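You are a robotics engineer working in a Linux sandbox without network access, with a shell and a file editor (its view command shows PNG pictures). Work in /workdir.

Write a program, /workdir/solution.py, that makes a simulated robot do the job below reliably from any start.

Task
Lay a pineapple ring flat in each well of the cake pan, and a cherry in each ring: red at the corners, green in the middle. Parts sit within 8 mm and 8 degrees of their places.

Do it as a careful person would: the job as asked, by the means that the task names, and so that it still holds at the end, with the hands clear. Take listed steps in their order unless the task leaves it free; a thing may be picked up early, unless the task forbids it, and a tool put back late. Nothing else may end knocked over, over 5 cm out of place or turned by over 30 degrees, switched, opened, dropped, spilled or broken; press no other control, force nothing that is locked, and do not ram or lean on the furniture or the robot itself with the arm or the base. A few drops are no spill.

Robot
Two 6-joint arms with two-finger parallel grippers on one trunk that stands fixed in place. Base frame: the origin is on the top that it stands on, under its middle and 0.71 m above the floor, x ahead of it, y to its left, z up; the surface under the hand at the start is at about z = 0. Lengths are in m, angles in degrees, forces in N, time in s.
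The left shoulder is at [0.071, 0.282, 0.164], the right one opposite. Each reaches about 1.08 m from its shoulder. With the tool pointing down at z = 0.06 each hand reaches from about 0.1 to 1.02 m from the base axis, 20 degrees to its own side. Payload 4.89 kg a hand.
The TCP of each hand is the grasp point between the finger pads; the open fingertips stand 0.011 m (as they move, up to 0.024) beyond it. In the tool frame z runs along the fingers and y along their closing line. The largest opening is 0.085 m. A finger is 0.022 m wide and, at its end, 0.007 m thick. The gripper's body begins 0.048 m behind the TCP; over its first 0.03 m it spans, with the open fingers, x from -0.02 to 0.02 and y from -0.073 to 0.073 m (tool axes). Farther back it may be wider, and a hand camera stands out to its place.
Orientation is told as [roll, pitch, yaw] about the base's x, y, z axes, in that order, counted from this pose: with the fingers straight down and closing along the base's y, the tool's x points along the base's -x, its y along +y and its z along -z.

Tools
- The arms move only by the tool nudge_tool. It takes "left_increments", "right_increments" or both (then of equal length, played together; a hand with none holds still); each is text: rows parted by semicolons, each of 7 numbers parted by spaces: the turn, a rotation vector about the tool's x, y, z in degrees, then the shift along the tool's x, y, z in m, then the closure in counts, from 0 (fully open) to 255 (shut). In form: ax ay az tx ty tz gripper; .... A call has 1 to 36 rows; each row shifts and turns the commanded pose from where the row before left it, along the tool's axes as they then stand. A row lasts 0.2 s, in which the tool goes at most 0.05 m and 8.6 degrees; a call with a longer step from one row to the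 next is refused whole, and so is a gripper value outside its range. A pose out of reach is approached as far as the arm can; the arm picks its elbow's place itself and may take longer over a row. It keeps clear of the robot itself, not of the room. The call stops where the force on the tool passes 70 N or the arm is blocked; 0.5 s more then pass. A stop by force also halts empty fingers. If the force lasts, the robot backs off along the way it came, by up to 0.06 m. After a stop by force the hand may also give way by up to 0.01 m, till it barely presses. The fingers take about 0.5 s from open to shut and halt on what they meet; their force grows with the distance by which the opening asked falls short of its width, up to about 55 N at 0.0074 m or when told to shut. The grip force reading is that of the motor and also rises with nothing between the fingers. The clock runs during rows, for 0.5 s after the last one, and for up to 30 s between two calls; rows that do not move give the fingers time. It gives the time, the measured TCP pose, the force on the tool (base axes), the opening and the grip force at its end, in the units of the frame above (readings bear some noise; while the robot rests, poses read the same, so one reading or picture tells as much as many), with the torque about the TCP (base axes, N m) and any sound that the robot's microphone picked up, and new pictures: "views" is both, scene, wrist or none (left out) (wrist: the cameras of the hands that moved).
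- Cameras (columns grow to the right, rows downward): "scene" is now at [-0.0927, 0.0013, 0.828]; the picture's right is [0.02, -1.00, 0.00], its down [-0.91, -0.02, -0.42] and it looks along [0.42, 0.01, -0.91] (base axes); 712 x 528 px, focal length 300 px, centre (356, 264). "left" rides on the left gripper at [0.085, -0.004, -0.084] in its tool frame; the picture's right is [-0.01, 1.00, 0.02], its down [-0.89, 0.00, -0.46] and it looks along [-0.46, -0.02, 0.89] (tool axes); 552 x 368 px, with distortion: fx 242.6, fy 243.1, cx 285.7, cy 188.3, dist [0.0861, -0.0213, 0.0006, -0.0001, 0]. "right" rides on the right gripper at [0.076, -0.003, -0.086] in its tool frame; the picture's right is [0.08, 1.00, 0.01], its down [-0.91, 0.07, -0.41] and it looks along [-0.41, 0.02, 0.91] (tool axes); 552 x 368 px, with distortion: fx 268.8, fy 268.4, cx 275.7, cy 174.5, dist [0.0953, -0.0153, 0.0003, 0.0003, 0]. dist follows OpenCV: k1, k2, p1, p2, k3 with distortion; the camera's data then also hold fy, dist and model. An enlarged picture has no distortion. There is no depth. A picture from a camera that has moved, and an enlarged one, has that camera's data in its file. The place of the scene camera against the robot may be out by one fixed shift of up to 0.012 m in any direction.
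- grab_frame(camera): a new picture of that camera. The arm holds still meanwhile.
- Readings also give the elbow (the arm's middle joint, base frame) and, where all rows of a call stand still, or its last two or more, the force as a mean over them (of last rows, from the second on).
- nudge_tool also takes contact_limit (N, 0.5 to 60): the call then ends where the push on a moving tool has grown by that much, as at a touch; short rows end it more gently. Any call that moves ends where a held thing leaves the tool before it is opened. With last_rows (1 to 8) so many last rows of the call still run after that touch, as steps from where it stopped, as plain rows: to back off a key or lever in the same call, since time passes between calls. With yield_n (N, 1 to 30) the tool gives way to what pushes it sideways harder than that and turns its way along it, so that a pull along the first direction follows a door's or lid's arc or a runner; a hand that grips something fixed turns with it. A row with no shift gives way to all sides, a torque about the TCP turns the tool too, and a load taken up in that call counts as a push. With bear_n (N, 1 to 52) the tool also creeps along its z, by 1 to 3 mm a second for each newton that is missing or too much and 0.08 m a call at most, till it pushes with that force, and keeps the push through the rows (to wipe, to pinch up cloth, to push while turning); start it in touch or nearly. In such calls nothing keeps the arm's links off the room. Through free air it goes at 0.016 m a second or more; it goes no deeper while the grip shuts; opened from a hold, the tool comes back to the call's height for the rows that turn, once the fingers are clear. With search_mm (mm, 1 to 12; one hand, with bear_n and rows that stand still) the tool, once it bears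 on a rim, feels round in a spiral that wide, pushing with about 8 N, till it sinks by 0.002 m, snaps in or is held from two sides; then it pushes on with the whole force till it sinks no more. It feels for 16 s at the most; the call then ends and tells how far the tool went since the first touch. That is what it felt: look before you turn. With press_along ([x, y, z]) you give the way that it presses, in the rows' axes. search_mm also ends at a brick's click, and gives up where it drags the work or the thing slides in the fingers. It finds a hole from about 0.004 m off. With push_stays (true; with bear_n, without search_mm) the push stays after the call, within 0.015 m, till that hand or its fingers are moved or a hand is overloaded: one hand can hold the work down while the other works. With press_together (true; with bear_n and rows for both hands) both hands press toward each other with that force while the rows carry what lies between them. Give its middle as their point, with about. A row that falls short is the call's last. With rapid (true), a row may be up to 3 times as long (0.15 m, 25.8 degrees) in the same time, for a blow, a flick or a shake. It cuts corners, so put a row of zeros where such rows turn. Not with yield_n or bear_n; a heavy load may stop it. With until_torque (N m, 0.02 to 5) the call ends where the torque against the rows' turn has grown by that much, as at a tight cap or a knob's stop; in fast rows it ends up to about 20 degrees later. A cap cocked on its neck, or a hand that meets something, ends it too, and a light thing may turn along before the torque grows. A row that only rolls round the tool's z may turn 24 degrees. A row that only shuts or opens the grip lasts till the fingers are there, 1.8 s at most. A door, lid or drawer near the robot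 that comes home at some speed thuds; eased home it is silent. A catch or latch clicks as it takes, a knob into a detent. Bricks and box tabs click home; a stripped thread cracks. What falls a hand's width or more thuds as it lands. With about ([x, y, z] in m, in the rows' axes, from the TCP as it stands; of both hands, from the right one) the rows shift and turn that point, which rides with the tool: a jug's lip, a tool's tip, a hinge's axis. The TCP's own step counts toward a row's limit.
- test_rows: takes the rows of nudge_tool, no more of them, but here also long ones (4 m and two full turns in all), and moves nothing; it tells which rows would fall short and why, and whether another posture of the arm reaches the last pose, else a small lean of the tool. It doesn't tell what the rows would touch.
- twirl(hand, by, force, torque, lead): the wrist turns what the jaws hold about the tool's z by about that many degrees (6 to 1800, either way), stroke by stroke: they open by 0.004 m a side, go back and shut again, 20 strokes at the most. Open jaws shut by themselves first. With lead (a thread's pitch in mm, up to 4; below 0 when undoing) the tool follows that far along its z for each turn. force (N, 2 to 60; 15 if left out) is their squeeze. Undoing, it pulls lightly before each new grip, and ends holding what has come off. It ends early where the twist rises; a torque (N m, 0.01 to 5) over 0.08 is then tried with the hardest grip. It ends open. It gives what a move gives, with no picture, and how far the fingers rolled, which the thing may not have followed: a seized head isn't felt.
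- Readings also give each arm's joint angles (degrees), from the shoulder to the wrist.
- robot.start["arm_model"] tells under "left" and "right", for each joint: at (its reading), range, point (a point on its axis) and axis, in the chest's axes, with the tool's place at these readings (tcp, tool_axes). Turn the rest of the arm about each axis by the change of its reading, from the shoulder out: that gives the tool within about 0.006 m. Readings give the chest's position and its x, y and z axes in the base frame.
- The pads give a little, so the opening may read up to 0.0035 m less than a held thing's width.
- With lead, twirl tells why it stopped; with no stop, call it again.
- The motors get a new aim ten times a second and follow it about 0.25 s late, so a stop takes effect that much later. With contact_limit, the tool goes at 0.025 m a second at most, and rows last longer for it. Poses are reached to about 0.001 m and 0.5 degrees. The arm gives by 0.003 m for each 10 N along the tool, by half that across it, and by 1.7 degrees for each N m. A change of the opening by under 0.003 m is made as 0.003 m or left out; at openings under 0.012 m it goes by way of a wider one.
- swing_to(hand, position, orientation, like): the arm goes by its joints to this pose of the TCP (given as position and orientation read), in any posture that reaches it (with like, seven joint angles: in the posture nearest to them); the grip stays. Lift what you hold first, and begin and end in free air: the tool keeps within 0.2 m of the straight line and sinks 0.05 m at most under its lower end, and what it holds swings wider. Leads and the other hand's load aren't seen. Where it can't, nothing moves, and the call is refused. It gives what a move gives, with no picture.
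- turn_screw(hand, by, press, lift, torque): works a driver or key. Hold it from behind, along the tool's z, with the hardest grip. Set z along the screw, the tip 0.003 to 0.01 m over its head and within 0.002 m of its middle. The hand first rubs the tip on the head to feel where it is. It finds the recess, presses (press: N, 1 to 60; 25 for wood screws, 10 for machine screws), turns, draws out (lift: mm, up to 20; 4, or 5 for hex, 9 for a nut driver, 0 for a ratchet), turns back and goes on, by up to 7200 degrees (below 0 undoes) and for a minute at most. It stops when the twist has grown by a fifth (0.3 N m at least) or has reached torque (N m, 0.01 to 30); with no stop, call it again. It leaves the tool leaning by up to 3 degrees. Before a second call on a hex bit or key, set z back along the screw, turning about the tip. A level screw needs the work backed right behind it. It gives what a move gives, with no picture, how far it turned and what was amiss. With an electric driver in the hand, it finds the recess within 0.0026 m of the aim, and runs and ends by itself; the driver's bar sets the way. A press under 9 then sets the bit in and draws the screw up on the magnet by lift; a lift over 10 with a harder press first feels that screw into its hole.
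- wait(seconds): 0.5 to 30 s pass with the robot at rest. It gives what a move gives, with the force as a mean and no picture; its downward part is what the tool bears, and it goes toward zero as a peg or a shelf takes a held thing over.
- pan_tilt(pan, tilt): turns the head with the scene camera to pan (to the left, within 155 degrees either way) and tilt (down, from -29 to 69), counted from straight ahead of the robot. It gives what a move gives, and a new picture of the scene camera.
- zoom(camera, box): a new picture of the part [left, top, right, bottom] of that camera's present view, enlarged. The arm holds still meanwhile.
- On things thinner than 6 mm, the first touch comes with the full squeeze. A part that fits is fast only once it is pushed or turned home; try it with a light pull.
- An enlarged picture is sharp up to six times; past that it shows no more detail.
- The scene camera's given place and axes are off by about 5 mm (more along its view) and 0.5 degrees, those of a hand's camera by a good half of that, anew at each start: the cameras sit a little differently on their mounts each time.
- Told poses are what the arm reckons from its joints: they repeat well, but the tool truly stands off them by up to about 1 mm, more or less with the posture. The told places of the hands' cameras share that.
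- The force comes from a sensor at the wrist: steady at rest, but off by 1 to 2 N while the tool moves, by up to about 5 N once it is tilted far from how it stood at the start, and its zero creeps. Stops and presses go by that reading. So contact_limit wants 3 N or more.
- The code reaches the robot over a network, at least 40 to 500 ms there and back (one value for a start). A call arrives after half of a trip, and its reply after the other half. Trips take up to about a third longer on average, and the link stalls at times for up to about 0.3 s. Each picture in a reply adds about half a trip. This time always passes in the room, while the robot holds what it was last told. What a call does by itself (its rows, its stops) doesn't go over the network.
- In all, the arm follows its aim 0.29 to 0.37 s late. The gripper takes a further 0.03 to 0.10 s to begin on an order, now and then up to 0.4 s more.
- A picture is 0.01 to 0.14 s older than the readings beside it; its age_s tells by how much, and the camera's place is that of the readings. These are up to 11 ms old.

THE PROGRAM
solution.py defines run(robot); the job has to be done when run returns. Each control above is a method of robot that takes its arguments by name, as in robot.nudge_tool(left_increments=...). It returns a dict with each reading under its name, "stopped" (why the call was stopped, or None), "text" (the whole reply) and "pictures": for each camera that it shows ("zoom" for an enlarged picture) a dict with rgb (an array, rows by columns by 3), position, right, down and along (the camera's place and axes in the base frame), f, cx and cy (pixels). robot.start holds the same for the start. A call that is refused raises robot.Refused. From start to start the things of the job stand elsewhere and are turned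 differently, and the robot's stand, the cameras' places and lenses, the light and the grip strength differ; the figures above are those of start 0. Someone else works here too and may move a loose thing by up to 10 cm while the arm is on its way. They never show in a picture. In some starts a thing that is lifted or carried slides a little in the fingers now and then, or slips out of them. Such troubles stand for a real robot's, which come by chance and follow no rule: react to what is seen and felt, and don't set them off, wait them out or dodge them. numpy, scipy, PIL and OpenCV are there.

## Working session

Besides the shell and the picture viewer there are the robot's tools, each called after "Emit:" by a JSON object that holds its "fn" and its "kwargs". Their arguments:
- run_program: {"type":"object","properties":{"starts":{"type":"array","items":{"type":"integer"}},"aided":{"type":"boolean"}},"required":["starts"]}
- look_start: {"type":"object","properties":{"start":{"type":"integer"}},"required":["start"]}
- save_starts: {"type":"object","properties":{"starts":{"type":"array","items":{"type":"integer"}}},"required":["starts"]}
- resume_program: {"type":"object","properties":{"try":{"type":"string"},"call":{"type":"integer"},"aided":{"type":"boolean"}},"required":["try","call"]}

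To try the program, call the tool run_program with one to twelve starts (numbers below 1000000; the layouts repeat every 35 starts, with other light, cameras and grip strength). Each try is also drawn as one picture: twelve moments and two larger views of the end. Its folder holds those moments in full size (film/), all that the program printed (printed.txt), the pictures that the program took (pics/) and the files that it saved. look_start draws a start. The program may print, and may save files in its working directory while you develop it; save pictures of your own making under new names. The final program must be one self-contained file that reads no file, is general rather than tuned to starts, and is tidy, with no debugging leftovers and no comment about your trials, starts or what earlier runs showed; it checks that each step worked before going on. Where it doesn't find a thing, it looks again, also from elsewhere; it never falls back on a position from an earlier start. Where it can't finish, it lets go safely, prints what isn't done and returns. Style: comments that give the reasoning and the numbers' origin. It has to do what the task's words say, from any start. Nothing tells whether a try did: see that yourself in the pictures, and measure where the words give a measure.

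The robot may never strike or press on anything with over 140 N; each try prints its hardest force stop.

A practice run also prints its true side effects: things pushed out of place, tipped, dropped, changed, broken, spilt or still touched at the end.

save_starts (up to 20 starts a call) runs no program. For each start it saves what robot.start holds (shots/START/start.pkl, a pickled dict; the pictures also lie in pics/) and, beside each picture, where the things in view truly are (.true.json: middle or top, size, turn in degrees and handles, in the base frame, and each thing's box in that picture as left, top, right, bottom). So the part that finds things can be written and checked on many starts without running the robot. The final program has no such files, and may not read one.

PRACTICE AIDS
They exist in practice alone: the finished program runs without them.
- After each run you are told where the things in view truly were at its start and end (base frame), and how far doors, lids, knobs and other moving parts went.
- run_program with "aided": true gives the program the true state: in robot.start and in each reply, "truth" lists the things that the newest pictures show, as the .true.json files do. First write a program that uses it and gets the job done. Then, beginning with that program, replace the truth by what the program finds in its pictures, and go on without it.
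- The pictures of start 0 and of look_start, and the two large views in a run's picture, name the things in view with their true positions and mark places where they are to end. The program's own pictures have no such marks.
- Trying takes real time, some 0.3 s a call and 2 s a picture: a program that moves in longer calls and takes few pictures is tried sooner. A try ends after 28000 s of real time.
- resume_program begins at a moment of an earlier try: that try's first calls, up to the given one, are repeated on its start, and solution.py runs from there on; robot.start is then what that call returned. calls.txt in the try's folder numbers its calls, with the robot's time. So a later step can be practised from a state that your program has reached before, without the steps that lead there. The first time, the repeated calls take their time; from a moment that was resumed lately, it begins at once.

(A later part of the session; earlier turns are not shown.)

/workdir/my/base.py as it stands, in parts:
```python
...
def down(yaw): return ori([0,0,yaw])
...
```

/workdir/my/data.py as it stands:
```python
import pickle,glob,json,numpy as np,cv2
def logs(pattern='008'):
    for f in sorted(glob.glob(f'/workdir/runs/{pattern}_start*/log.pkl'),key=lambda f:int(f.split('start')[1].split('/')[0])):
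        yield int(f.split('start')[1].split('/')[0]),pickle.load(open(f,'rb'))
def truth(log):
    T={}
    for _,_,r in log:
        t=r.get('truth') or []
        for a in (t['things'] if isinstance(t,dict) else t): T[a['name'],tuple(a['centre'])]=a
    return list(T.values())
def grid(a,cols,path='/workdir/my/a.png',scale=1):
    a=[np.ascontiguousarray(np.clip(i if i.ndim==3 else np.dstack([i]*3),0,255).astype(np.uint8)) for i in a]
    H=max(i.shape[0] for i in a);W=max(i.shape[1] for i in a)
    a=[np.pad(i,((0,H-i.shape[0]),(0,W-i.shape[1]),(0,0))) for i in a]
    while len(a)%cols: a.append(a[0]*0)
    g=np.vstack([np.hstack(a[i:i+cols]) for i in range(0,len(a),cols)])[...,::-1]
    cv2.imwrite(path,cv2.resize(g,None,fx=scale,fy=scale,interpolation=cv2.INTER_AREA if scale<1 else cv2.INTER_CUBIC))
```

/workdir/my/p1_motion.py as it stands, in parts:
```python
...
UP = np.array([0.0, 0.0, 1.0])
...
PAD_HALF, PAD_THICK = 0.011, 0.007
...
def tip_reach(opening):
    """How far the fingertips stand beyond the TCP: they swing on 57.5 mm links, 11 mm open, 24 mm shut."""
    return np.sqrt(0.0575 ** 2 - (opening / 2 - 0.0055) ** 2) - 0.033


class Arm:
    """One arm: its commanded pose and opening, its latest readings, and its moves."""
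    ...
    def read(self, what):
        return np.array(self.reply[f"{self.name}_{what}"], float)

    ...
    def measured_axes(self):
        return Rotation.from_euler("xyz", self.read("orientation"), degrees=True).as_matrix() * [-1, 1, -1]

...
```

View /workdir/my/a.png

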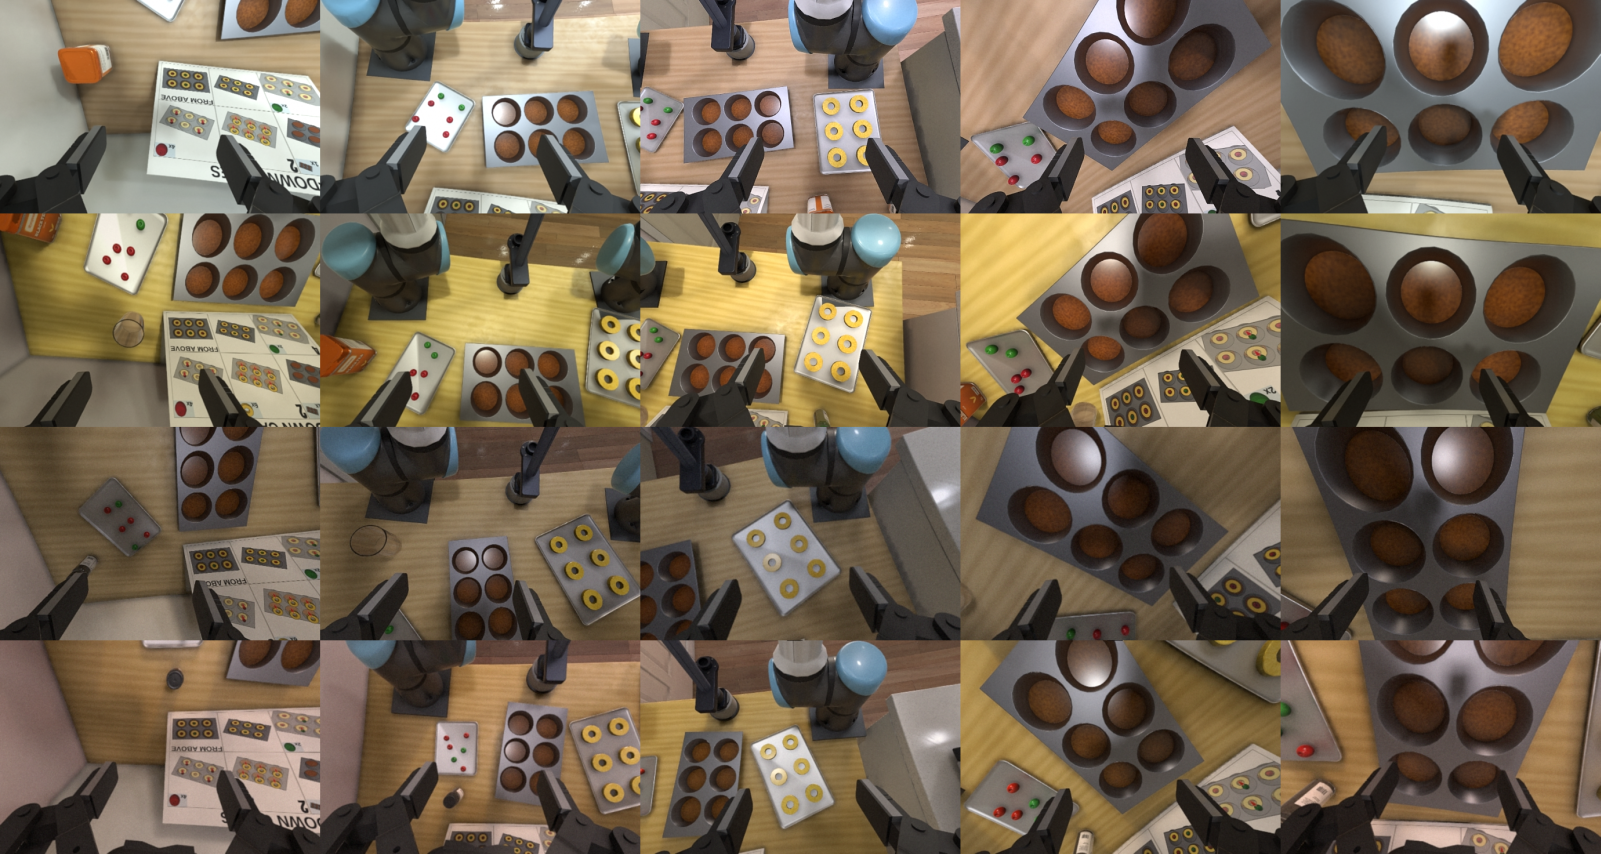

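```bash
cd /workdir; cat > my/p2_vision.py <<'E'


# --------------------------------------------------------------------------------------------- seeing

# The kit changes size as a whole, so its widths are told as shares of the distance between two wells
# (measured in enlarged pictures). They only start the fits; the real sizes are measured.
RIM, FLOOR, RING, CHERRY = 0.4545, 0.36, 0.303, 0.108  # radii
HOLE = 0.405  # of the ring's radius
GRID = np.array([(i, j) for i in (-1, 0, 1) for j in (-0.5, 0.5)])
PAN_HALF = np.array([1.73, 1.05])


class View:
    """A picture with the camera's place; for a hand camera, also the hand's pose and what its fingers hide."""

    def __init__(self, picture, arm=None):
        self.picture, self.arm = picture, arm
        self.told_axes = Rotation.from_matrix([picture[k] for k in ("right", "down", "along")]).as_matrix()
        self.image = cv2.GaussianBlur(picture["rgb"].astype(np.float32), (0, 0), 0.7)
        self.focal = np.array([picture["f"], picture.get("fy", picture["f"])])
        self.middle = np.array([picture["cx"], picture["cy"]]) - 0.5
        self.lens = np.array(picture.get("dist", np.zeros(5)), float)
        self.clear = np.zeros(self.image.shape[:2], np.uint8)
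        self.clear[3:-3, 3:-3] = 1
        self.correct(arm.mount_error if arm else np.zeros(6))
        if arm:
            self.tcp, self.tool, self.opening = arm.read("position"), arm.measured_axes(), float(arm.read("width"))
            self.hide_fingers()

    def correct(self, error):
        """Apply the mount's error: a shift and a rotation vector (radians), in the camera's axes."""
        self.position = self.picture["position"] + error[:3] @ self.told_axes
        self.axes = Rotation.from_rotvec(error[3:]).as_matrix() @ self.told_axes

    def hide(self, points):
        corners = np.clip(self.project(points), -2000, 2000).astype(np.int32)
        cv2.fillConvexPoly(self.clear, cv2.convexHull(corners), 0)

    def hide_fingers(self):
        """Cross-sections (half width, inner y, outer y, z) of a finger and its links, 2 mm oversize."""
        gap, tip = self.opening / 2 - 0.0015, tip_reach(self.opening) + 0.002
        pad = [(0.013, gap, gap + 0.012, tip), (0.013, gap, gap + 0.023, tip - 0.04)]
        links = [(0.018, gap, gap + 0.03, tip - 0.036), (0.022, 0.008, 0.082, -0.06)]
        for side, part in itertools.product((-1, 1), (pad, links)):
            corners = [(x, side * y, z) for half, *ys, z in part for x in (-half, half) for y in ys]
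            self.hide(self.tcp + np.array(corners) @ self.tool.T)

    def project(self, points):
        seen = (points - self.position) @ self.axes.T
        depth = np.maximum(seen[..., 2], 1e-3)
        x, y = seen[..., 0] / depth, seen[..., 1] / depth
        k1, k2, p1, p2, _ = self.lens
        x, y = np.clip(x, -4, 4), np.clip(y, -4, 4)
        r2 = np.minimum(x * x + y * y, 3.0)  # the lens model folds back outside the picture
        grow = 1 + k1 * r2 + k2 * r2 * r2
        bent = [x * grow + 2 * p1 * x * y + p2 * (r2 + 2 * x * x), y * grow + p1 * (r2 + 2 * y * y) + 2 * p2 * x * y]
        return np.stack(bent, -1) * self.focal + self.middle

    def on_level(self, pixel, z):
        """The point at height z that a pixel shows, or None if its ray does not lead down."""
        bent = ((pixel - self.middle) / self.focal).reshape(1, 1, 2)
        ray = np.r_[cv2.undistortPoints(bent, np.eye(3), self.lens).ravel(), 1] @ self.axes
        return self.position + ray * (z - self.position[2]) / ray[2] if ray[2] < -0.2 else None

    def colours(self, pixels):
        return cv2.remap(self.image, pixels.astype(np.float32), None, cv2.INTER_LINEAR, borderMode=cv2.BORDER_REPLICATE)

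    def shows(self, pixels):
        rows, columns = self.clear.shape
        spot = np.clip(np.rint(pixels), 0, [columns - 1, rows - 1]).astype(int)
        return self.clear[spot[..., 1], spot[..., 0]] > 0

    def from_above(self, spots, z):
        """The picture redrawn on a level grid, as logarithms so that light and colour cast drop out of edges."""
        pixels = self.project(np.dstack([spots, np.full(spots.shape[:2], z)]))
        return np.log(self.colours(pixels) + 10), self.shows(pixels)


def level_grid(low, high, cell):
    return np.stack(np.meshgrid(*(np.arange(a, b, cell) for a, b in zip(low, high)), indexing="ij"), -1)


def turned(points, yaw):
    c, s = np.cos(np.radians(yaw)), np.sin(np.radians(yaw))
    return np.asarray(points) @ np.array([[c, s], [-s, c]])


def apart(a, b):
    """Distance as seen from above."""
    return np.linalg.norm(np.asarray(a)[..., :2] - np.asarray(b)[..., :2], axis=-1)


def tint(rgb, kind):
    """How strongly a colour is that of a part: about 1 for the part, 0 or less for steel and sugar."""
    r, g, b = np.moveaxis(np.log(rgb + 10), -1, 0)
    if kind == "red":
        return r - g - 0.8 * np.maximum(g - b, 0)
    if kind == "green":
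        return 1.5 * np.minimum(g - r, g - b + 0.2)
    return 1.5 * (g - b) - 2.5 * np.maximum(np.abs(r - g - 0.12) - 0.15, 0)


def circle(centre, radius, count=48):
    """Points, tangents and outward directions of a level circle."""
    angle = np.linspace(0, 2 * np.pi, count, endpoint=False)
    outward = np.c_[np.cos(angle), np.sin(angle), np.zeros(count)]
    return centre + radius * outward, np.cross(UP, outward), outward


def find_edges(view, points, tangents, reach):
    """For each point of an outline, the strongest change of colour within reach pixels across it."""
    pixels = view.project(points)
    along = view.project(points + 1e-4 * tangents) - pixels
    along /= np.linalg.norm(along, axis=1, keepdims=True) + 1e-12
    across = along[:, ::-1] * [1, -1]
    offsets = np.arange(-reach - 1, reach + 1.01, 0.5)
    line = pixels[:, None] + offsets[:, None] * across[:, None]
    profile = sum(view.colours(line + k * along[:, None]) for k in (-1, 0, 1)) / 3
    change = np.linalg.norm(profile[:, 2:] - profile[:, :-2], axis=2)
    best = change[:, 1:-1].argmax(1) + 1
    before, peak, after = (change[np.arange(len(points)), best + k] for k in (-1, 0, 1))
    offset = offsets[best + 1] + 0.25 * np.clip((after - before) / (2 * peak - before - after + 1e-6), -1, 1)
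    contrast = peak / (profile.mean((1, 2)) + 20)
    # Grain alone gives a contrast of about 0.03; a slope that still rises at the window's end is no edge.
    weight = np.clip((contrast - 0.03) / 0.09, 0, 1) * (peak >= np.maximum(before, after))
    return pixels + offset[:, None] * across, across, weight


def fit_outline(outline, guess, spread, reaches=(5, 3, 2)):
    """Fit a model to the edges in the pictures.

    outline(values) lists (view, points, tangents, visible); spread says how far each value may stray from
    its guess (0 holds it). Returns the values and the share of the visible outline that lies on an edge.
    """
    guess, spread = np.array(guess, float), np.array(spread, float)
    free = np.diag(spread)[spread > 0]
    strayed, support = np.zeros(len(free)), 0.0
    for reach in reaches:
        parts = outline(guess + strayed @ free)
        visible = np.concatenate([part[3] for part in parts])
        if visible.sum() < 10:
            return guess, 0.0
        found = [find_edges(view, points, tangents, reach) for view, points, tangents, _ in parts]
        edge, across, weight = (np.concatenate(column)[visible] for column in zip(*found))

        def misses(s):
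            pixels = np.concatenate([view.project(points) for view, points, *_ in outline(guess + s @ free)])
            return ((pixels[visible] - edge) * across).sum(1)

        def residuals(s):
            # Cauchy weighting, so that shadows, glints and neighbours do not pull the fit.
            miss = misses(s) / (reach / 4)
            return np.r_[weight * np.sign(miss) * np.sqrt(np.log1p(miss ** 2)), s]

        strayed = least_squares(residuals, strayed, method="lm", max_nfev=12 * (len(free) + 1), ftol=1e-4).x
        support = np.mean((np.abs(misses(strayed)) < 1.0) & (weight > 0.1))
    return guess + strayed @ free, support


def circle_evidence(view, spots, z, radii):
    """For each radius: how well the edges round each spot follow a circle (up to 1), and the share in view."""
    cell = spots[1, 0, 0] - spots[0, 0, 0]
    image, shown = view.from_above(spots, z)
    dx, dy = np.gradient(cv2.GaussianBlur(image, (0, 0), 0.8), axis=(0, 1))
    energy = (dx * dx + dy * dy).sum(2)
    scale = shown / (energy + 3 * np.median(energy[shown]) + 1e-6) if shown.any() else 0 * energy
    # Doubling the edge's angle makes light-on-dark and dark-on-light count alike.
    cos2, sin2 = (dx * dx - dy * dy).sum(2) * scale, 2 * (dx * dy).sum(2) * scale
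    for radius in radii:
        size = int(radius / cell) + 3
        x, y = np.mgrid[-size:size + 1, -size:size + 1]
        band = np.exp(-(np.hypot(x, y) - radius / cell) ** 2)
        angle = 2 * np.arctan2(y, x)
        sums = [cv2.filter2D(a.astype(np.float32), -1, b * band / band.sum(), borderType=cv2.BORDER_CONSTANT)
                for a, b in ((cos2, np.cos(angle)), (sin2, np.sin(angle)), (shown, 1))]
        yield sums[0] + sums[1], sums[2]


def peaks(score, least, width):
    """Indices of the local maxima above least, the best first."""
    found = np.argwhere((score > least) & (score == cv2.dilate(score, np.ones((width, width), np.uint8))))
    return found[np.argsort(-score[tuple(found.T)])]


class Pan:
    """The pan's middle, the height of its top, its turn, the distance between wells and a rim's radius."""

    def __init__(self, values):
        self.values = np.array(values, float)
        self.centre, (self.top, self.yaw, self.pitch, self.rim) = self.values[:3], self.values[2:]
        self.wells = self.centre + np.c_[turned(GRID * self.pitch, self.yaw), np.zeros(6)]

    def outline(self, view):
        points, tangents, _ = circle(self.wells[:, None], self.rim)
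        points = points.reshape(-1, 3)
        return view, points, np.tile(tangents, (6, 1)), view.shows(view.project(points))

    def fitted(self, views, spread, reaches=(5, 3, 2)):
        values, support = fit_outline(lambda v: [Pan(v).outline(view) for view in views], self.values, spread, reaches)
        return Pan(values), support

    def well_at(self, point):
        distance = apart(self.wells, point)
        return int(distance.argmin()) if distance.min() < self.rim else None

    def outside(self, points):
        """How far points lie beyond the pan's edge; below 0 over the pan."""
        local = turned(np.asarray(points)[..., :2] - self.centre[:2], -self.yaw)
        return (np.abs(local) - PAN_HALF * self.pitch).max(-1)

    def hides(self, view, points):
        """Whether the line of sight to each point passes through the pan's top sheet."""
        share = (self.top - points[:, 2:]) / (view.position[2] - points[:, 2:])
        through = points + share * (view.position - points)
        open_well = apart(through[:, None], self.wells).min(1) < self.rim - 0.002
        return (share[:, 0] > 0.005) & (self.outside(through) < 0.002) & ~open_well


def search_pan(views, low, high, top, pitches):
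    """The best grid of two by three rims in this area of the table, or None."""
    cell = 0.0025
    spots = level_grid(low, high, cell)
    yaws = np.arange(0, 180, 2.0)
    best, best_score = None, 0.0
    evidence = [circle_evidence(view, spots, top, RIM * np.array(pitches)) for view in views]
    for pitch, *found in zip(pitches, *evidence):
        # A rim that should be in view and is not counts against a grid; one out of view counts nothing.
        score = sum(cv2.dilate(rims, np.ones((2, 2))) - 0.25 * shown for rims, shown in found)
        score /= np.maximum(sum(shown for _, shown in found), 1)
        nodes = np.array([turned(GRID * pitch / cell, yaw) for yaw in yaws])
        for well, place in itertools.product(peaks(score, 0.1, 9)[:6], range(6)):
            middles = well - nodes[:, place]
            cells = np.moveaxis(middles[:, None] + nodes, -1, 0)
            totals = ndimage.map_coordinates(score, cells, order=1).sum(1)
            if totals.max() > best_score:
                k, best_score = totals.argmax(), totals.max()
                best = Pan([*(spots[0, 0] + middles[k] * cell), top, yaws[k], pitch, RIM * pitch])
    return best


def finger_outline(view):
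    """The three free edges of each pad's face, whose places in the hand are known."""
    share = np.linspace(-0.8, 0.8, 12)[:, None]
    points, tangents = [], []
    for side in (-1, 1):
        end = np.array([0, side * view.opening / 2, tip_reach(view.opening)])
        for middle, half in (((0, 0, 0), (PAD_HALF, 0, 0)), ((PAD_HALF, 0, -0.016), (0, 0, 0.016)),
                             ((-PAD_HALF, 0, -0.016), (0, 0, 0.016))):
            points.append(end + middle + share * half)
            tangents.append(np.tile(np.sign(half), (len(share), 1)))
    points, tangents = np.concatenate(points), np.concatenate(tangents)
    return view, view.tcp + points @ view.tool.T, tangents @ view.tool.T, np.ones(len(points), bool)
E
cat > my/lib.py <<'E'
import glob
for _f in sorted(glob.glob('/workdir/my/p[0-9]_*.py')): exec(compile(open(_f).read(),_f,'exec'))
from data import *
import time
np.set_printoptions(precision=2,suppress=True,linewidth=170)
class Fake:
    def __init__(s,start): s.start=start
def views_of(log,hand,tag,arm=None):
    arm=arm or Arm(Fake(log[0][2]),hand); out=[]
    for t,h,r in log:
        if t==tag and hand in r['pictures']:
            arm.reply=r; out.append(View(r['pictures'][hand],arm))
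    return arm,out
def draw(view,parts,k=1):
    im=cv2.resize(view.picture['rgb'],None,fx=k,fy=k,interpolation=cv2.INTER_CUBIC)
    for _,P,_,vis in parts:
        for p,v in zip((view.project(P)+.5)*k-.5,vis):
            if v: cv2.circle(im,tuple(np.rint(p).astype(int).tolist()),0 if k<2 else 1,(0,255,255),-1)
    return im
E
cat > my/t1.py <<'E'
from lib import *
ims=[]
for s,log in logs():
    tp=[t for t in truth(log) if 'pan' in t['name']][0]; true=np.r_[tp['centre'][:2],tp['foot_top_z'][1]]
    for h in ('left','right'):
        arm,V=views_of(log,h,'survey'); t0=time.time()
        p=search_pan(V,(0.02,-0.42),(0.65,0.42),0.028,np.arange(0.078,0.117,0.003)); t1=time.time()
        q,sup=p.fitted(V,[.01,.01,.02,3,.005,.003])
        _,C=views_of(log,h,'cal',arm)
        def ol(v):
            for c in C: c.correct(v[:6])
            return [Pan(v[6:]).outline(c) for c in C]
        v,sup2=fit_outline(ol,np.r_[np.zeros(6),q.values],[.003]*3+[.005]*3+[.01,.01,.02,3,.005,.003],(12,8,5,3,2))
        def of(e):
            for c in C: c.correct(e)
            return [finger_outline(c) for c in C]
        e,sup3=fit_outline(of,v[:6],[.004]*3+[0]*3,(8,5,3,2))
        T=lambda e:(e[:3]@C[0].told_axes)@C[0].tool*1e3
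        print(s,h[0],'sv',(q.centre-true)*1e3,'%.2f'%sup,'cal',(v[6:9]-true)*1e3,'%.2f'%sup2,'p%.4f r%.4f'%(v[10]/tp['size'][0],v[11]/v[10]),T(v),np.degrees(v[3:6]),'fing-cal',T(e)-T(v),'%.2f'%sup3,'%.1f %.1f'%(t1-t0,time.time()-t1))
        if h=='left' and len(ims)<6: of(e); ims.append(draw(C[0],[finger_outline(C[0])],2)[400:,200:950])
grid(ims,2)
E
cd my; python3 t1.py
```

```text
0 l sv [-3.    2.72  4.1 ] 0.93 cal [0.03 0.18 4.49] 0.95 p0.2892 r0.4548 [-3.51  0.46  0.01] [0.26 0.23 0.14] fing-cal [-2.18  0.07  3.61] 0.59 0.9 0.3
0 r sv [ 2.    4.42 -0.49] 0.99 cal [0.02 0.13 2.19] 0.94 p0.2900 r0.4536 [-0.33 -3.8  -1.91] [-0.13  0.02  0.01] fing-cal [-1.9  -0.18  1.6 ] 0.50 0.9 0.3
2 l sv [1.47 2.32 6.87] 0.88 cal [0.22 0.51 1.84] 0.97 p0.2910 r0.4554 [-1.66  0.33  0.51] [ 0.11  0.03 -0.03] fing-cal [-2.91 -0.16  3.49] 0.53 0.9 0.3
2 r sv [ 3.42  0.31 -7.72] 0.84 cal [ 0.36  0.35 -5.26] 0.98 p0.2888 r0.4545 [ 3.84  3.37 -0.27] [-0.22  0.41  0.16] fing-cal [-2.18 -0.27 -5.21] 0.57 0.9 0.4
3 l sv [ 3.72 -1.91 -5.63] 0.92 cal [ 0.58 -0.71 -1.99] 0.97 p0.2894 r0.4542 [ 4.33 -0.24 -0.05] [ 0.2  -0.2  -0.09] fing-cal [-2.23 -0.04 -2.27] 0.57 0.9 0.3
3 r sv [-7.16  4.96  3.41] 0.85 cal [-0.76  0.26 -0.84] 0.97 p0.2915 r0.4538 [-3.68 -3.22  0.96] [0.45 0.25 0.03] fing-cal [-2.45 -0.36  1.06] 0.57 0.9 0.4
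7 l sv [3.3  5.76 9.4 ] 0.75 cal [-0.29  0.73  6.11] 0.94 p0.2900 r0.4531 [-0.42 -0.35  0.88] [0.2  0.21 0.11] fing-cal [-2.51 -0.11  7.2 ] 0.56 0.9 0.4
7 r sv [ 0.09 -1.84  3.23] 1.00 cal [0.14 0.42 1.13] 0.96 p0.2905 r0.4549 [-0.51  1.24  0.77] [0.14 0.01 0.02] fing-cal [-2.52 -0.1   1.56] 0.58 0.9 0.3
9 l sv [-0.34  2.51 -2.16] 0.97 cal [-0.1   0.35  0.18] 0.96 p0.2903 r0.4530 [ 2.41 -3.11 -0.67] [ 0.42 -0.06 -0.07] fing-cal [-2.22  0.34  0.34] 0.60 0.9 0.3
9 r sv [-2.34 -3.16  5.68] 0.77 cal [ 0.25  0.65 11.74] 0.96 p0.2891 r0.4529 [-4.26  2.34 -2.53] [-0.01 -0.18 -0.09] fing-cal [-1.58  0.17 -4.74] 0.21 0.9 0.3
19 l sv [-0.6   3.32 -2.43] 0.99 cal [ 0.63  0.29 -0.16] 0.96 p0.2901 r0.4536 [ 1.37 -2.84  0.1 ] [ 0.3  -0.    0.02] fing-cal [-2.12  0.19  0.2 ] 0.56 0.9 0.3
19 r sv [-4.45  1.34 -6.78] 1.00 cal [-0.21  0.9  -2.73] 0.93 p0.2908 r0.4554 [-2.26 -0.96  0.13] [ 0.11 -0.15 -0.17] fing-cal [-2.05 -0.44 -2.08] 0.58 0.9 0.3
25 l sv [-1.4   1.44 -1.87] 0.93 cal [-0.75  0.27 -1.54] 0.91 p0.2913 r0.4519 [-0.14 -1.49  0.49] [0.03 0.02 0.05] fing-cal [-2.86 -0.11 -1.47] 0.59 0.9 0.3
25 r sv [ 0.53 -0.28 -7.  ] 0.87 cal [ 0.13  0.67 -2.16] 0.92 p0.2899 r0.4528 [ 2.28  0.71 -0.1 ] [ 0.25 -0.12 -0.05] fing-cal [-1.97 -0.11 -3.82] 0.48 0.9 0.3
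29 l sv [ 2.51 -0.35  2.75] 0.91 cal [ 0.26  0.1  -1.72] 0.93 p0.2898 r0.4529 [-0.43 -1.13 -0.01] [ 0.01 -0.45 -0.2 ] fing-cal [-2.17  0.38 -1.29] 0.58 0.9 0.3
29 r sv [  3.69   2.   -10.12] 0.88 cal [ 0.87  0.98 -4.3 ] 0.91 p0.2876 r0.4527 [2.97 0.32 0.74] [-0.07  0.12  0.14] fing-cal [-1.31 -0.02 -5.87] 0.55 0.9 0.3
```

View /workdir/my/a.png

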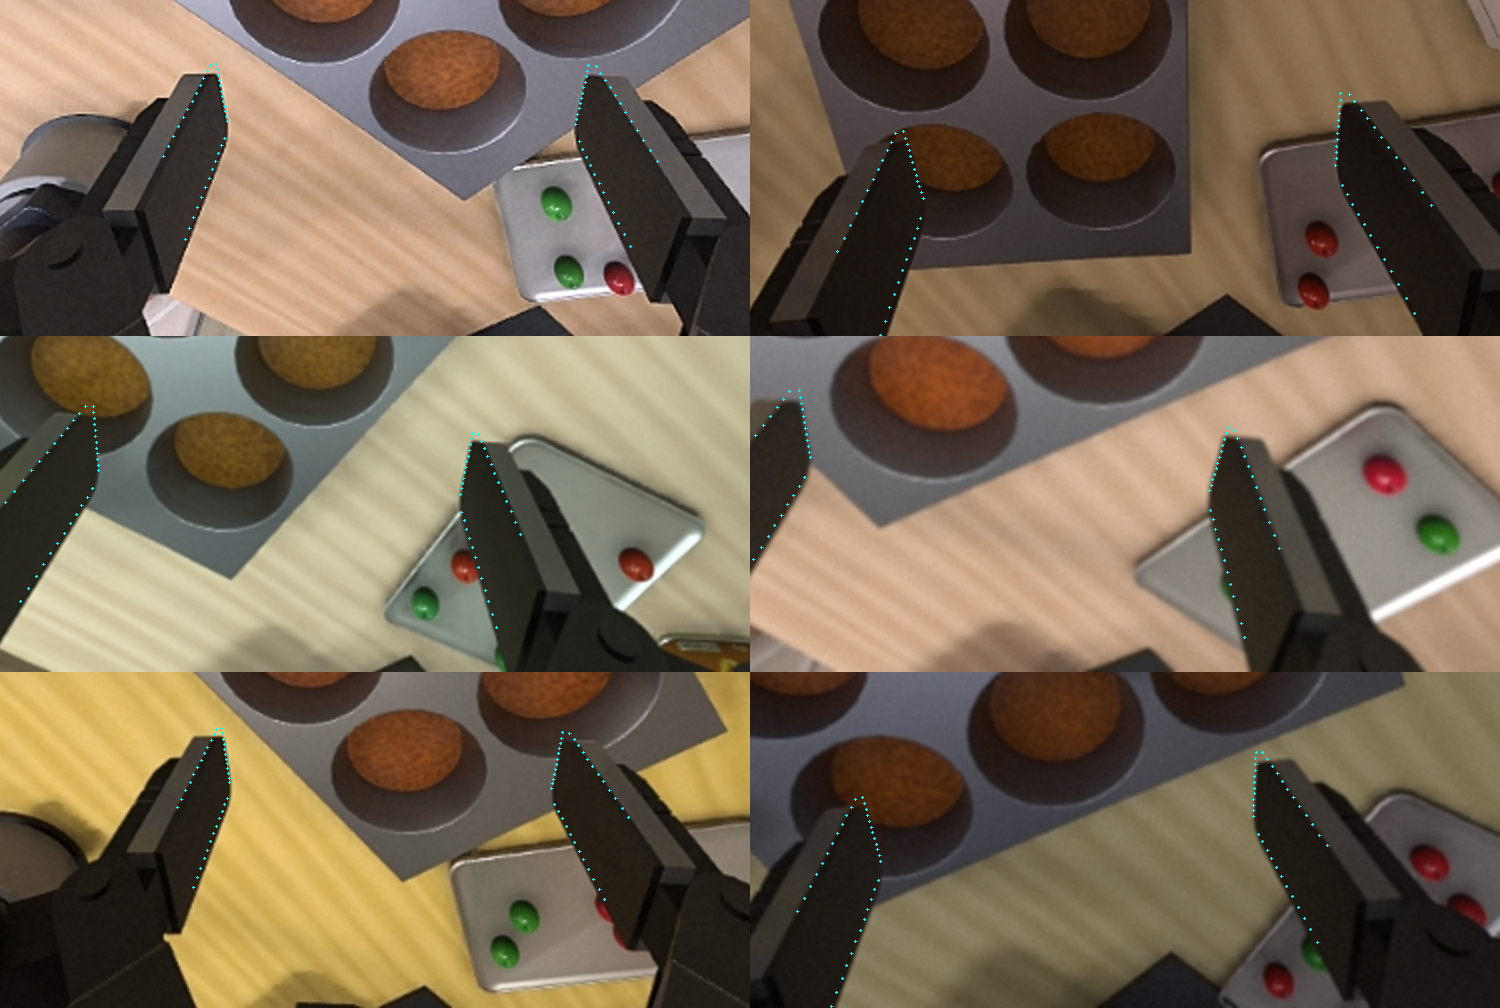

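```bash
cd /workdir/my; cat > t2.py <<'E'
from lib import *
def fo(view,g):
    xf,xb,dy,dz=g
    share=np.linspace(0.15,0.85,12)[:,None]; P=[];T=[]
    for side in (-1,1):
        y=side*(view.opening/2+dy); z=tip_reach(view.opening)+dz
        for a,b in (((xf,y,z),(xb,y,z)),((xf,y,z),(xf,y,z-.035)),((xb,y,z),(xb,y,z-.035)),((xf,y,z),(xf,y+side*.007,z))):
            d=np.subtract(b,a); P.append(a+share*d); T.append(np.tile(d/np.linalg.norm(d),(12,1)))
    P=np.concatenate(P);T=np.concatenate(T)
    return view,view.tcp+P@view.tool.T,T@view.tool.T,np.ones(len(P),bool)
G=[]
for s,log in logs():
    tp=[t for t in truth(log) if 'pan' in t['name']][0]; top=(tp['foot_top_z'][1]+tp['centre'][2]+tp['size'][2]/2)/2
    for h in ('left','right'):
        arm,C=views_of(log,h,'cal')
        def ol(v):
            for c in C: c.correct(v[:6])
            return [Pan(v[6:]).outline(c) for c in C]
        p=tp['size'][0]*.29
        v,sup2=fit_outline(ol,np.r_[np.zeros(6),tp['centre'][:2],top,tp['yaw'],p,p*RIM],[.005]*3+[.005]*3+[.01,.01,0,3,.005,.003],(12,8,5,3,2,2))
        ol(v)
        g,sup=fit_outline(lambda g:[fo(c,g) for c in C],[.011,-.011,0,0],[.003]*4,(5,3,2,2))
        print(s,h,v[:3]*1e3,np.degrees(v[3:6]),'%.2f'%sup2,g*1e3,'%.2f'%sup); G.append(g*1e3)
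print(np.median(G,0),np.std(G,0))
E
python3 t2.py
```

```text
0 left [0.57 1.21 5.37] [0.25 0.23 0.13] 0.94 [ 12.26 -12.62   0.69   2.18] 0.72
0 right [-3.86  0.02  0.04] [-0.13  0.01  0.04] 0.94 [10.28 -8.68 -0.99 -1.94] 0.71
2 left [0.52 0.56 2.82] [ 0.1   0.03 -0.03] 0.97 [  8.16 -18.16   3.69   6.01] 0.64
2 right [ 2.95 -1.7  -6.68] [-0.22  0.42  0.13] 0.98 [ 10.28 -15.04   1.65   3.69] 0.73
3 left [ 0.12 -3.43 -3.25] [ 0.21 -0.2  -0.08] 0.97 [  8.51 -10.8    0.01   0.54] 0.71
3 right [-3.35  3.04  1.94] [0.45 0.23 0.06] 0.96 [  8.9  -17.18   2.88   4.58] 0.46
7 left [-0.28 -2.93  6.56] [0.2  0.21 0.11] 0.94 [ 11.87 -12.68   1.16   1.38] 0.72
7 right [ 1.18 -0.51  2.15] [0.14 0.02 0.01] 0.96 [16.19 -7.16 -1.59 -3.87] 0.79
9 left [-3.2  -2.02 -1.31] [ 0.42 -0.07 -0.06] 0.96 [  9.92 -15.46   2.26   4.86] 0.69
9 right [ 2.01  0.69 10.09] [-0.02 -0.16 -0.11] 0.96 [14.71 -8.89 -1.15 -1.46] 0.73
19 left [-2.98 -1.06 -0.46] [ 0.3  -0.01  0.04] 0.96 [17.86 -4.59 -2.88 -6.25] 0.67
19 right [-1.2   3.04 -0.96] [ 0.11 -0.16 -0.17] 0.93 [  7.2  -19.38   3.99   8.83] 0.74
25 left [-1.39  0.78 -1.15] [0.03 0.01 0.06] 0.91 [  8.72 -10.53   0.24   0.26] 0.77
25 right [ 0.94 -1.13 -3.1 ] [ 0.26 -0.12 -0.05] 0.92 [  8.72 -10.54  -0.26   0.98] 0.71
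29 left [-1.08  1.11 -1.49] [ 0.01 -0.45 -0.19] 0.93 [ 10.11 -15.2    2.2    4.43] 0.73
29 right [ 0.17 -0.77 -4.49] [-0.08  0.12  0.14] 0.92 [ 12.94 -11.08  -0.29   1.04] 0.70
[ 10.2  -11.85   0.47   1.21] [2.96 3.99 1.89 3.72]
```

```bash
cd /workdir/my; sed -i 's/\[.003\]\*4,(5,3,2,2))/[.003,.003,0,.003],(5,3,2,2)); P=fo(C[0],[.011,-.011,0,0]); u,w=(C[0].project(P[1][48+5])*5).astype(int); ims.append(draw(C[0],[P],5)[w-110:w+170,u-60:u+140])/; s/^G=\[\]/G=[];ims=[]/' t2.py; echo "grid(ims,8)" >> t2.py; sed -i "s/print(s,h,v\[:3\]\*1e3,np.degrees(v\[3:6\]),'%.2f'%sup2,/print(s,h,/" t2.py; python3 t2.py
```

```text
0 left [ 13.37 -11.11   0.     0.71] 0.72
0 right [  8.84 -10.72   0.     0.17] 0.69
2 left [ 13.85 -10.29   0.    -1.58] 0.57
2 right [ 12.87 -11.11   0.    -0.16] 0.63
3 left [  8.54 -10.77   0.     0.5 ] 0.71
3 right [ 13.17 -11.29   0.    -1.37] 0.46
7 left [ 13.58 -10.3    0.    -0.85] 0.68
7 right [ 13.54 -10.7    0.    -0.37] 0.79
9 left [  8.52 -10.89   0.     0.05] 0.62
9 right [ 12.95 -11.38   0.     0.83] 0.70
19 left [ 13.31 -10.83   0.     0.07] 0.61
19 right [ 12.55 -11.61   0.     0.17] 0.43
25 left [  9.13 -10.04   0.    -0.3 ] 0.77
25 right [  8.3  -11.09   0.     1.51] 0.69
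29 left [ 13.04 -10.72   0.    -0.32] 0.62
29 right [ 12.48 -11.7    0.     1.68] 0.71
[ 12.91 -10.86   0.     0.06] [2.12 0.45 0.   0.87]
```

View /workdir/my/a.png

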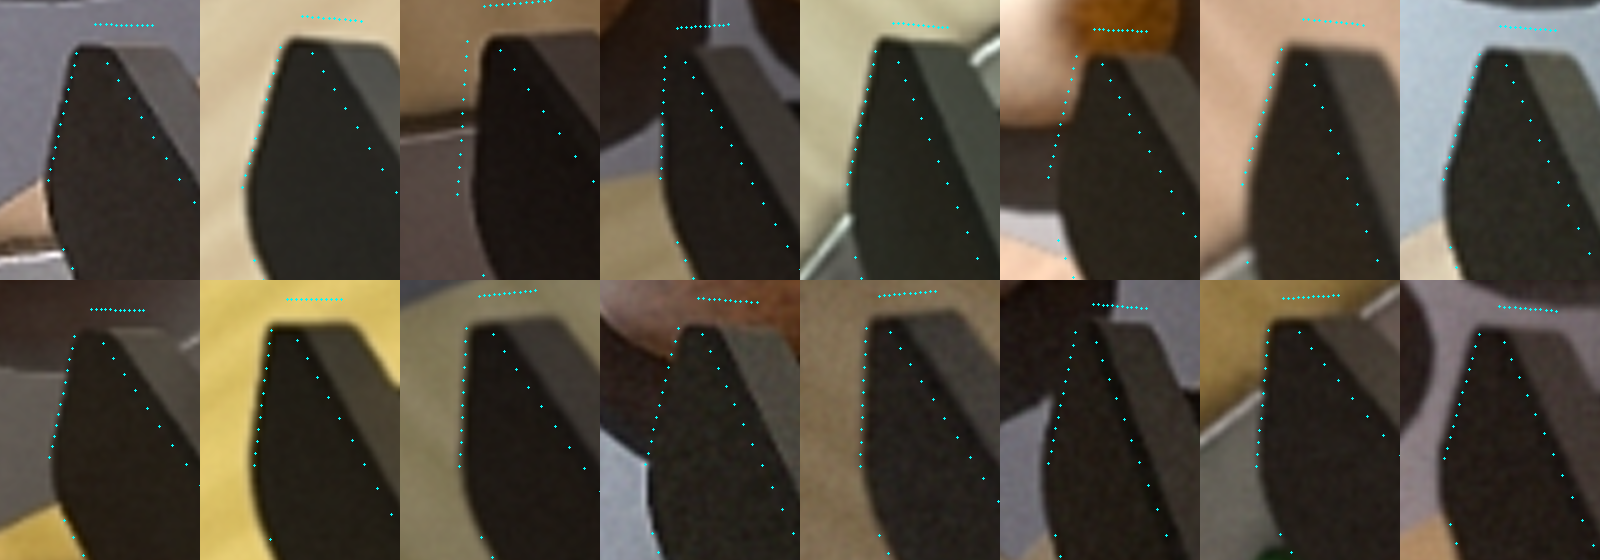

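```bash
cd /workdir/my; python3 - <<'E'
s=open('p2_vision.py').read()
s=s[:s.index('def finger_outline')]
s+='''def finger_outline(view):
    """Edges of the pads, whose places in the hand are known: the tip, the far side and the rounded near corner."""
    share = np.linspace(0, 1, 8)[:, None]
    tip, points, tangents = tip_reach(view.opening), [], []
    for side in (-1, 1):
        y = side * view.opening / 2
        edges = [((0.005, y, tip), (-0.005, y, tip)),
                 ((-PAD_HALF, y, tip - 0.008), (-PAD_HALF, y, tip - 0.03)),
                 ((0.0101, y + side * 0.001, tip - 0.0018), (0.0101, y + side * 0.006, tip - 0.0018))]
        for start, end in np.array(edges):
            points.append(start + share * (end - start))
            tangents.append(np.tile(np.sign(end - start), (len(share), 1)))
    points, tangents = np.concatenate(points), np.concatenate(tangents)
    return view, view.tcp + points @ view.tool.T, tangents @ view.tool.T, np.ones(len(points), bool)


def calibrate(views, pan):
    """Find how a hand camera really sits, from pictures of the pan taken with the hand turned.

    The pan must come out at one place in all of them. That leaves only the camera's height on the hand
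    open, which the pads' edges give. Returns the mount's error, the pan, and how well both fit.
    """
    def outline(values, fingers):
        for view in views:
            view.correct(values[:6])
        return [finger_outline(view) if fingers else Pan(values[6:]).outline(view) for view in views]

    spread = [0.005] * 6 + [0.01, 0.01, 0.02, 3, 0.005, 0.003]
    values, support = fit_outline(lambda v: outline(v, False), np.r_[np.zeros(6), pan.values], spread, (12, 8, 5, 3, 2))
    lift = np.zeros(12)
    lift[:3], lift[8] = views[0].told_axes @ UP, 1
    fits = [fit_outline(lambda z: outline(values + z * lift, True), [z], [0.01]) for z in np.arange(-0.012, 0.013, 0.004)]
    height, finger_support = max(fits, key=lambda fit: fit[1])
    values = values + height * lift
    return values[:6], Pan(values[6:]), min(support, finger_support)


class Part:
    """A ring (placed by the middle of its top) or a cherry (by its centre), with its radius and height."""

    def __init__(self, kind, values, support=0.0):
        self.kind, self.values, self.support = kind, np.array(values, float), support
        self.place, (self.radius, self.height) = self.values[:3], self.values[3:]
        self.foot = self.place[2] - self.height * (1 if kind == "ring" else 0.5)

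    def moved_to(self, place):
        return Part(self.kind, [*place, self.radius, self.height], self.support)

    def ring_edges(self, view):
        for radius, sign in ((self.radius, 1), (self.radius * HOLE, -1)):
            top, tangents, outward = circle(self.place, radius, 48 if sign > 0 else 24)
            bottom = top - self.height * UP
            wall_seen = sign * ((view.position - top) * outward).sum(1) > 0
            wall_pixels = np.linalg.norm(view.project(top) - view.project(bottom), axis=1)
            yield top, tangents, ~wall_seen | (wall_pixels > 4)
            through = bottom + (view.position - bottom) * self.height / (view.position[2] - self.foot)
            yield bottom, tangents, wall_seen & (sign * (apart(through, self.place) - radius) > 0)

    def cherry_edges(self, view):
        # A cherry is nearly a ball, a little flattened: its outline is that of a ball in stretched space.
        size = np.array([self.radius, self.radius, self.height / 2])
        eye = (view.position - self.place) / size
        tilt = Rotation.align_vectors([eye], [UP])[0]
        _, tangents, outward = circle(np.zeros(3), 1, 32)
        points = eye / (eye @ eye) + np.sqrt(1 - 1 / (eye @ eye)) * tilt.apply(outward)
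        yield self.place + points * size, tilt.apply(tangents), np.ones(32, bool)

    def outline(self, view, pan=None):
        edges = self.ring_edges(view) if self.kind == "ring" else self.cherry_edges(view)
        points, tangents, visible = (np.concatenate(column) for column in zip(*edges))
        visible = visible & view.shows(view.project(points))
        return view, points, tangents, visible & ~pan.hides(view, points) if pan else visible

    def fitted(self, views, pan=None, z_spread=0.0, size_spread=0.0, reaches=(5, 3, 2)):
        spread = [0.005, 0.005, z_spread, size_spread, size_spread]
        values, support = fit_outline(lambda v: [Part(self.kind, v).outline(view, pan) for view in views],
                                      self.values, spread, reaches)
        return Part(self.kind, values, support)


def disc_mean(image, shown, inner, outer):
    """Mean of what is in view between two radii (in cells) round each spot, and the share in view."""
    size = int(outer) + 1
    distance = np.hypot(*np.mgrid[-size:size + 1, -size:size + 1])
    band = ((distance >= inner) & (distance <= outer)).astype(np.float32)
    total, share = (cv2.filter2D(a.astype(np.float32), -1, band / band.sum(), borderType=cv2.BORDER_CONSTANT)
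                    for a in (image * shown, shown))
    return total / np.maximum(share, 0.3), share


def search_parts(view, like, low, high, pan=None):
    """All parts of the kind, size and level of like that one picture shows in this area."""
    cell = 0.0015
    spots = level_grid(low, high, cell)
    z, radius = like.place[2], like.radius / cell
    image, shown = view.from_above(spots, z)
    colour = np.clip(tint(np.exp(image) - 10, like.kind), 0, 0.7) / 0.7
    if like.kind == "ring":
        # Some tables are as yellow as a ring, so shape leads and colour only has to agree.
        sizes = like.radius * np.array([0.95, 1, 1.05])
        outer, inner = (circle_evidence(view, spots, z, sizes * share) for share in (1, HOLE))
        score = np.max([np.minimum(a[0], b[0]) + 0.5 * np.maximum(a[0], b[0]) for a, b in zip(outer, inner)], 0)
        score *= np.clip(disc_mean(colour, shown, 0.55 * radius, 0.85 * radius)[0] * 3, 0, 1)
        least = 0.45
    else:
        score = disc_mean(colour, shown, 0, radius)[0] - disc_mean(colour, shown, 1.5 * radius, 2.1 * radius)[0]
        least = 0.35
    parts = []
    for index in peaks(score, least, 2 * int(radius) + 1)[:12]:
        part = like.moved_to([*spots[tuple(index)], z]).fitted([view], pan, size_spread=0.001)
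        alone = all(apart(part.place, other.place) > like.radius for other in parts)
        if alone and part.support > 0.45 and abs(part.radius / like.radius - 1) < 0.2:
            parts.append(part)
    return parts


def table_edges(views, z):
    """The table's right, back and left edge, each as an outward direction and a distance from the origin.

    They are the straight lines, square to each other, along which the colour changes for the longest way.
    """
    cell = 0.004
    spots = level_grid((-0.15, -0.95), (1.0, 0.95), cell)
    change, seen = np.zeros((3, *spots.shape[:2])), np.zeros(spots.shape[:2])
    for view in views:
        image, shown = view.from_above(spots, z)
        # Mostly hue, since shadows and grain change the brightness.
        image = cv2.GaussianBlur(image - 0.75 * image.mean(2, keepdims=True), (0, 0), 1.5)
        dx, dy = np.gradient(image, axis=(0, 1))
        tensor = np.array([(dx * dx).sum(2), (dx * dy).sum(2), (dy * dy).sum(2)])
        change += shown * tensor / (tensor[0] + tensor[2] + 0.015 ** 2)
        seen += shown

    def best_line(heading, distances, lengths):
        normal, along = turned([[1, 0], [0, 1]], heading)
        line = distances[:, None, None] * normal + lengths[:, None] * along
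        cells = np.moveaxis((line - spots[0, 0]) / cell, -1, 0)
        c, s = np.cos(np.radians(2 * heading)), np.sin(np.radians(2 * heading))
        total, count = (ndimage.map_coordinates(a, cells, order=1).sum(1)
                        for a in (c * (change[0] - change[2]) + 2 * s * change[1], seen))
        score = total / (count + len(lengths))
        return score.max(), normal, distances[score.argmax()]

    # The arms' foot plates reach to 0.5 m on each side, and stand on the table.
    sideways, ahead, depth = np.arange(0.47, 0.85, 0.003), np.arange(0.55, 0.95, 0.003), np.arange(-0.05, 0.65, cell)
    options = [[best_line(yaw - 90, sideways, depth), best_line(yaw, ahead, np.arange(-0.55, 0.55, cell)),
                best_line(yaw + 90, sideways, -depth)] for yaw in np.arange(-25, 25.1, 0.5)]
    return [(normal, distance, score) for score, normal, distance in max(options, key=lambda o: sum(line[0] for line in o))]


def tall_points(views):
    """Points on things that stand over 5 cm high, by matching pictures of one camera level by level."""
    levels = np.r_[np.arange(-0.015, 0.14, 0.005), np.arange(0.14, 0.30, 0.003)]
    found = []

    def mean(image):
        return cv2.blur(image, (7, 7))

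    for view in views:
        pixels = np.stack(np.meshgrid(*(np.arange(0, n, 2.0) for n in view.clear.shape[::-1])), -1)
        flat = cv2.undistortPoints(((pixels - view.middle) / view.focal).reshape(-1, 1, 2), np.eye(3), view.lens)
        rays = (np.c_[flat[:, 0], np.ones(len(flat))] @ view.axes).reshape(*pixels.shape[:2], 3).astype(np.float32)
        rays /= np.minimum(rays[..., 2:], -0.2)
        own = np.log(view.colours(pixels).sum(2) + 30)
        own_spread = mean(own * own) - mean(own) ** 2
        likeness = np.zeros((len(levels), *own.shape), np.float32)
        witnesses = np.zeros_like(likeness)
        for (k, z), other in itertools.product(enumerate(levels), views):
            if other is not view:
                there = other.project(view.position + rays * (z - view.position[2]))
                shown = mean(other.shows(there).astype(np.float32)) > 0.99
                its = np.log(other.colours(there).sum(2) + 30)
                together = mean(own * its) - mean(own) * mean(its)
                likeness[k] += shown * 2 * together / (own_spread + mean(its * its) - mean(its) ** 2 + 0.03 ** 2)
                witnesses[k] += shown
        likeness /= np.maximum(witnesses, 1.3)
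        height = levels[likeness.argmax(0)]
        low = levels < 0.05
        sure = (likeness.max(0) > 0.72) & (likeness.max(0) > likeness[low].max(0) + 0.2) & (witnesses[low].min(0) > 0)
        sure &= mean(view.shows(pixels).astype(np.float32)) > 0.99
        found.append((view.position + rays * (height[..., None] - view.position[2]))[sure])
    return found
'''
open('p2_vision.py','w').write(s)
E
cat > t3.py <<'E'
from lib import *
import sys
for s,log in logs():
    T=truth(log); tp=[t for t in T if 'pan' in t['name']][0]; true=np.r_[tp['centre'][:2],tp['foot_top_z'][1]]
    for h in ('left','right'):
        arm,V=views_of(log,h,'survey'); _,C=views_of(log,h,'cal',arm)
        p=search_pan(V,(0.02,-0.42),(0.65,0.42),0.028,np.arange(0.078,0.117,0.003))
        q,sup=p.fitted(V,[.01,.01,.02,3,.005,.003])
        e,pan,sup=calibrate(C,q)
        for v in V+C: v.correct(e)
        out=[]; t0=time.time()
        for kind,name in (('ring','pineapple ring'),('red','red cherry'),('green','green cherry')):
            P=np.array([t['centre'] for t in T if t['name']==name])
            like=Part(kind,[0,0,pan.top-.016,RING*pan.pitch,.013] if kind=='ring' else [0,0,pan.top-.02,CHERRY*pan.pitch,.019])
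            cnt=np.zeros(len(P),int); fp=[]
            for v in V:
                for a in search_parts(v,like,(-.05,-.7),(.8,.7),pan):
                    d=apart(P,a.place)
                    if d.min()<.006: cnt[d.argmin()]+=1
                    else: fp.append(a.place[:2])
            out.append(''.join(map(str,cnt))+' fp%d'%len(fp))
        print(s,h[0],(pan.centre-true)*1e3,'%.2f'%sup,out,'%.1f'%(time.time()-t0))
E
python3 t3.py
cat > t4.py <<'E'
from lib import *
ims=[]
for s,log in logs():
    A=[views_of(log,h,'survey')[1] for h in ('left','right')]
    head=View(log[2][2]['pictures']['scene']); t0=time.time()
    E=table_edges(A[0]+A[1]+[head],-0.004); t1=time.time()
    P=[tall_points(V) for V in A]
    print(s,[(round(d,3),round(float(sc),2)) for n,d,sc in [(n,float(d),sc) for n,d,sc in E]],'%.1f %.1f'%(t1-t0,time.time()-t1))
    c=0.0032; spots=level_grid((-.1,-.85),(.92,.85),c)
    tot=0;n=0
    for v in A[0]+A[1]+[head]:
        im,sh=v.from_above(spots,0); tot=tot+im*sh[...,None]; n=n+sh[...,None]
    im=np.clip((np.exp(tot/np.maximum(n,1))-10)*1.2,0,255).astype(np.uint8)
    px=lambda p:tuple(np.rint((p[:2]-spots[0,0])/c).astype(int)[::-1].tolist())
    for nrm,d,_ in E:
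        t=nrm[::-1]*[1,-1]; cv2.line(im,px(nrm*d+t),px(nrm*d-t),(255,0,0),1)
    Q=np.concatenate([np.concatenate(p) if isinstance(p,list) else p for p in P])
    for p in Q[np.argsort(Q[:,2])]: cv2.circle(im,px(p),0,(0,0,255) if p[2]<.135 else (0,255,255),-1)
    ims.append(im[::-1,::-1])
grid(ims,3)
E
python3 t4.py
```

```text
0 l [0.03 0.18 0.42] 0.95 ['223334 fp0', '1221 fp2', '22 fp3'] 5.1
0 r [0.02 0.12 0.53] 0.92 ['000000 fp4', '3332 fp1', '22 fp3'] 4.8
2 l [ 0.22  0.51 -1.23] 0.74 ['223355 fp11', '1000 fp2', '01 fp1'] 5.9
2 r [ 0.36  0.38 -0.35] 0.81 ['121324 fp18', '3354 fp0', '55 fp3'] 7.4
3 l [ 0.57 -0.71  0.17] 0.94 ['222233 fp7', '0101 fp0', '10 fp5'] 5.4
3 r [-0.76  0.25 -1.65] 0.66 ['212112 fp21', '3553 fp0', '22 fp2'] 7.0
7 l [-0.29  0.74 -1.  ] 0.80 ['223344 fp0', '1000 fp5', '00 fp2'] 5.1
7 r [ 0.14  0.42 -0.5 ] 0.95 ['010100 fp5', '5332 fp0', '52 fp3'] 5.0
9 l [-0.1   0.35 -0.14] 0.80 ['225345 fp10', '3113 fp2', '32 fp2'] 5.9
9 r [0.25 0.64 0.61] 0.72 ['010204 fp20', '4445 fp0', '53 fp4'] 6.9
19 l [ 0.63  0.28 -0.4 ] 0.76 ['335555 fp3', '0000 fp1', '00 fp1'] 5.0
19 r [-0.21  0.9  -1.24] 0.67 ['121101 fp4', '2232 fp6', '32 fp1'] 5.1
25 l [-0.75  0.27  0.29] 0.72 ['222345 fp5', '0000 fp0', '00 fp0'] 4.9
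25 r [0.13 0.67 1.4 ] 0.85 ['232414 fp13', '4333 fp0', '35 fp5'] 6.8
29 l [ 0.26  0.1  -0.48] 0.86 ['223555 fp14', '2111 fp0', '11 fp2'] 5.5
29 r [0.86 0.98 0.65] 0.79 ['121201 fp11', '2223 fp0', '32 fp1'] 5.2
0 [(0.56, 0.4), (0.682, 0.23), (0.569, 0.45)] 0.8 13.8
2 [(0.554, 0.46), (0.643, 0.3), (0.512, 0.57)] 0.8 14.9
3 [(0.596, 0.3), (0.64, 0.21), (0.47, 0.34)] 0.8 14.8
7 [(0.644, 0.52), (0.766, 0.22), (0.626, 0.43)] 0.8 14.4
9 [(0.605, 0.35), (0.727, 0.34), (0.626, 0.56)] 0.8 14.4
19 [(0.722, 0.4), (0.748, 0.28), (0.521, 0.39)] 0.7 14.7
25 [(0.716, 0.54), (0.754, 0.34), (0.497, 0.47)] 0.8 15.4
29 [(0.611, 0.61), (0.7, 0.28), (0.47, 0.51)] 0.9 15.9
```

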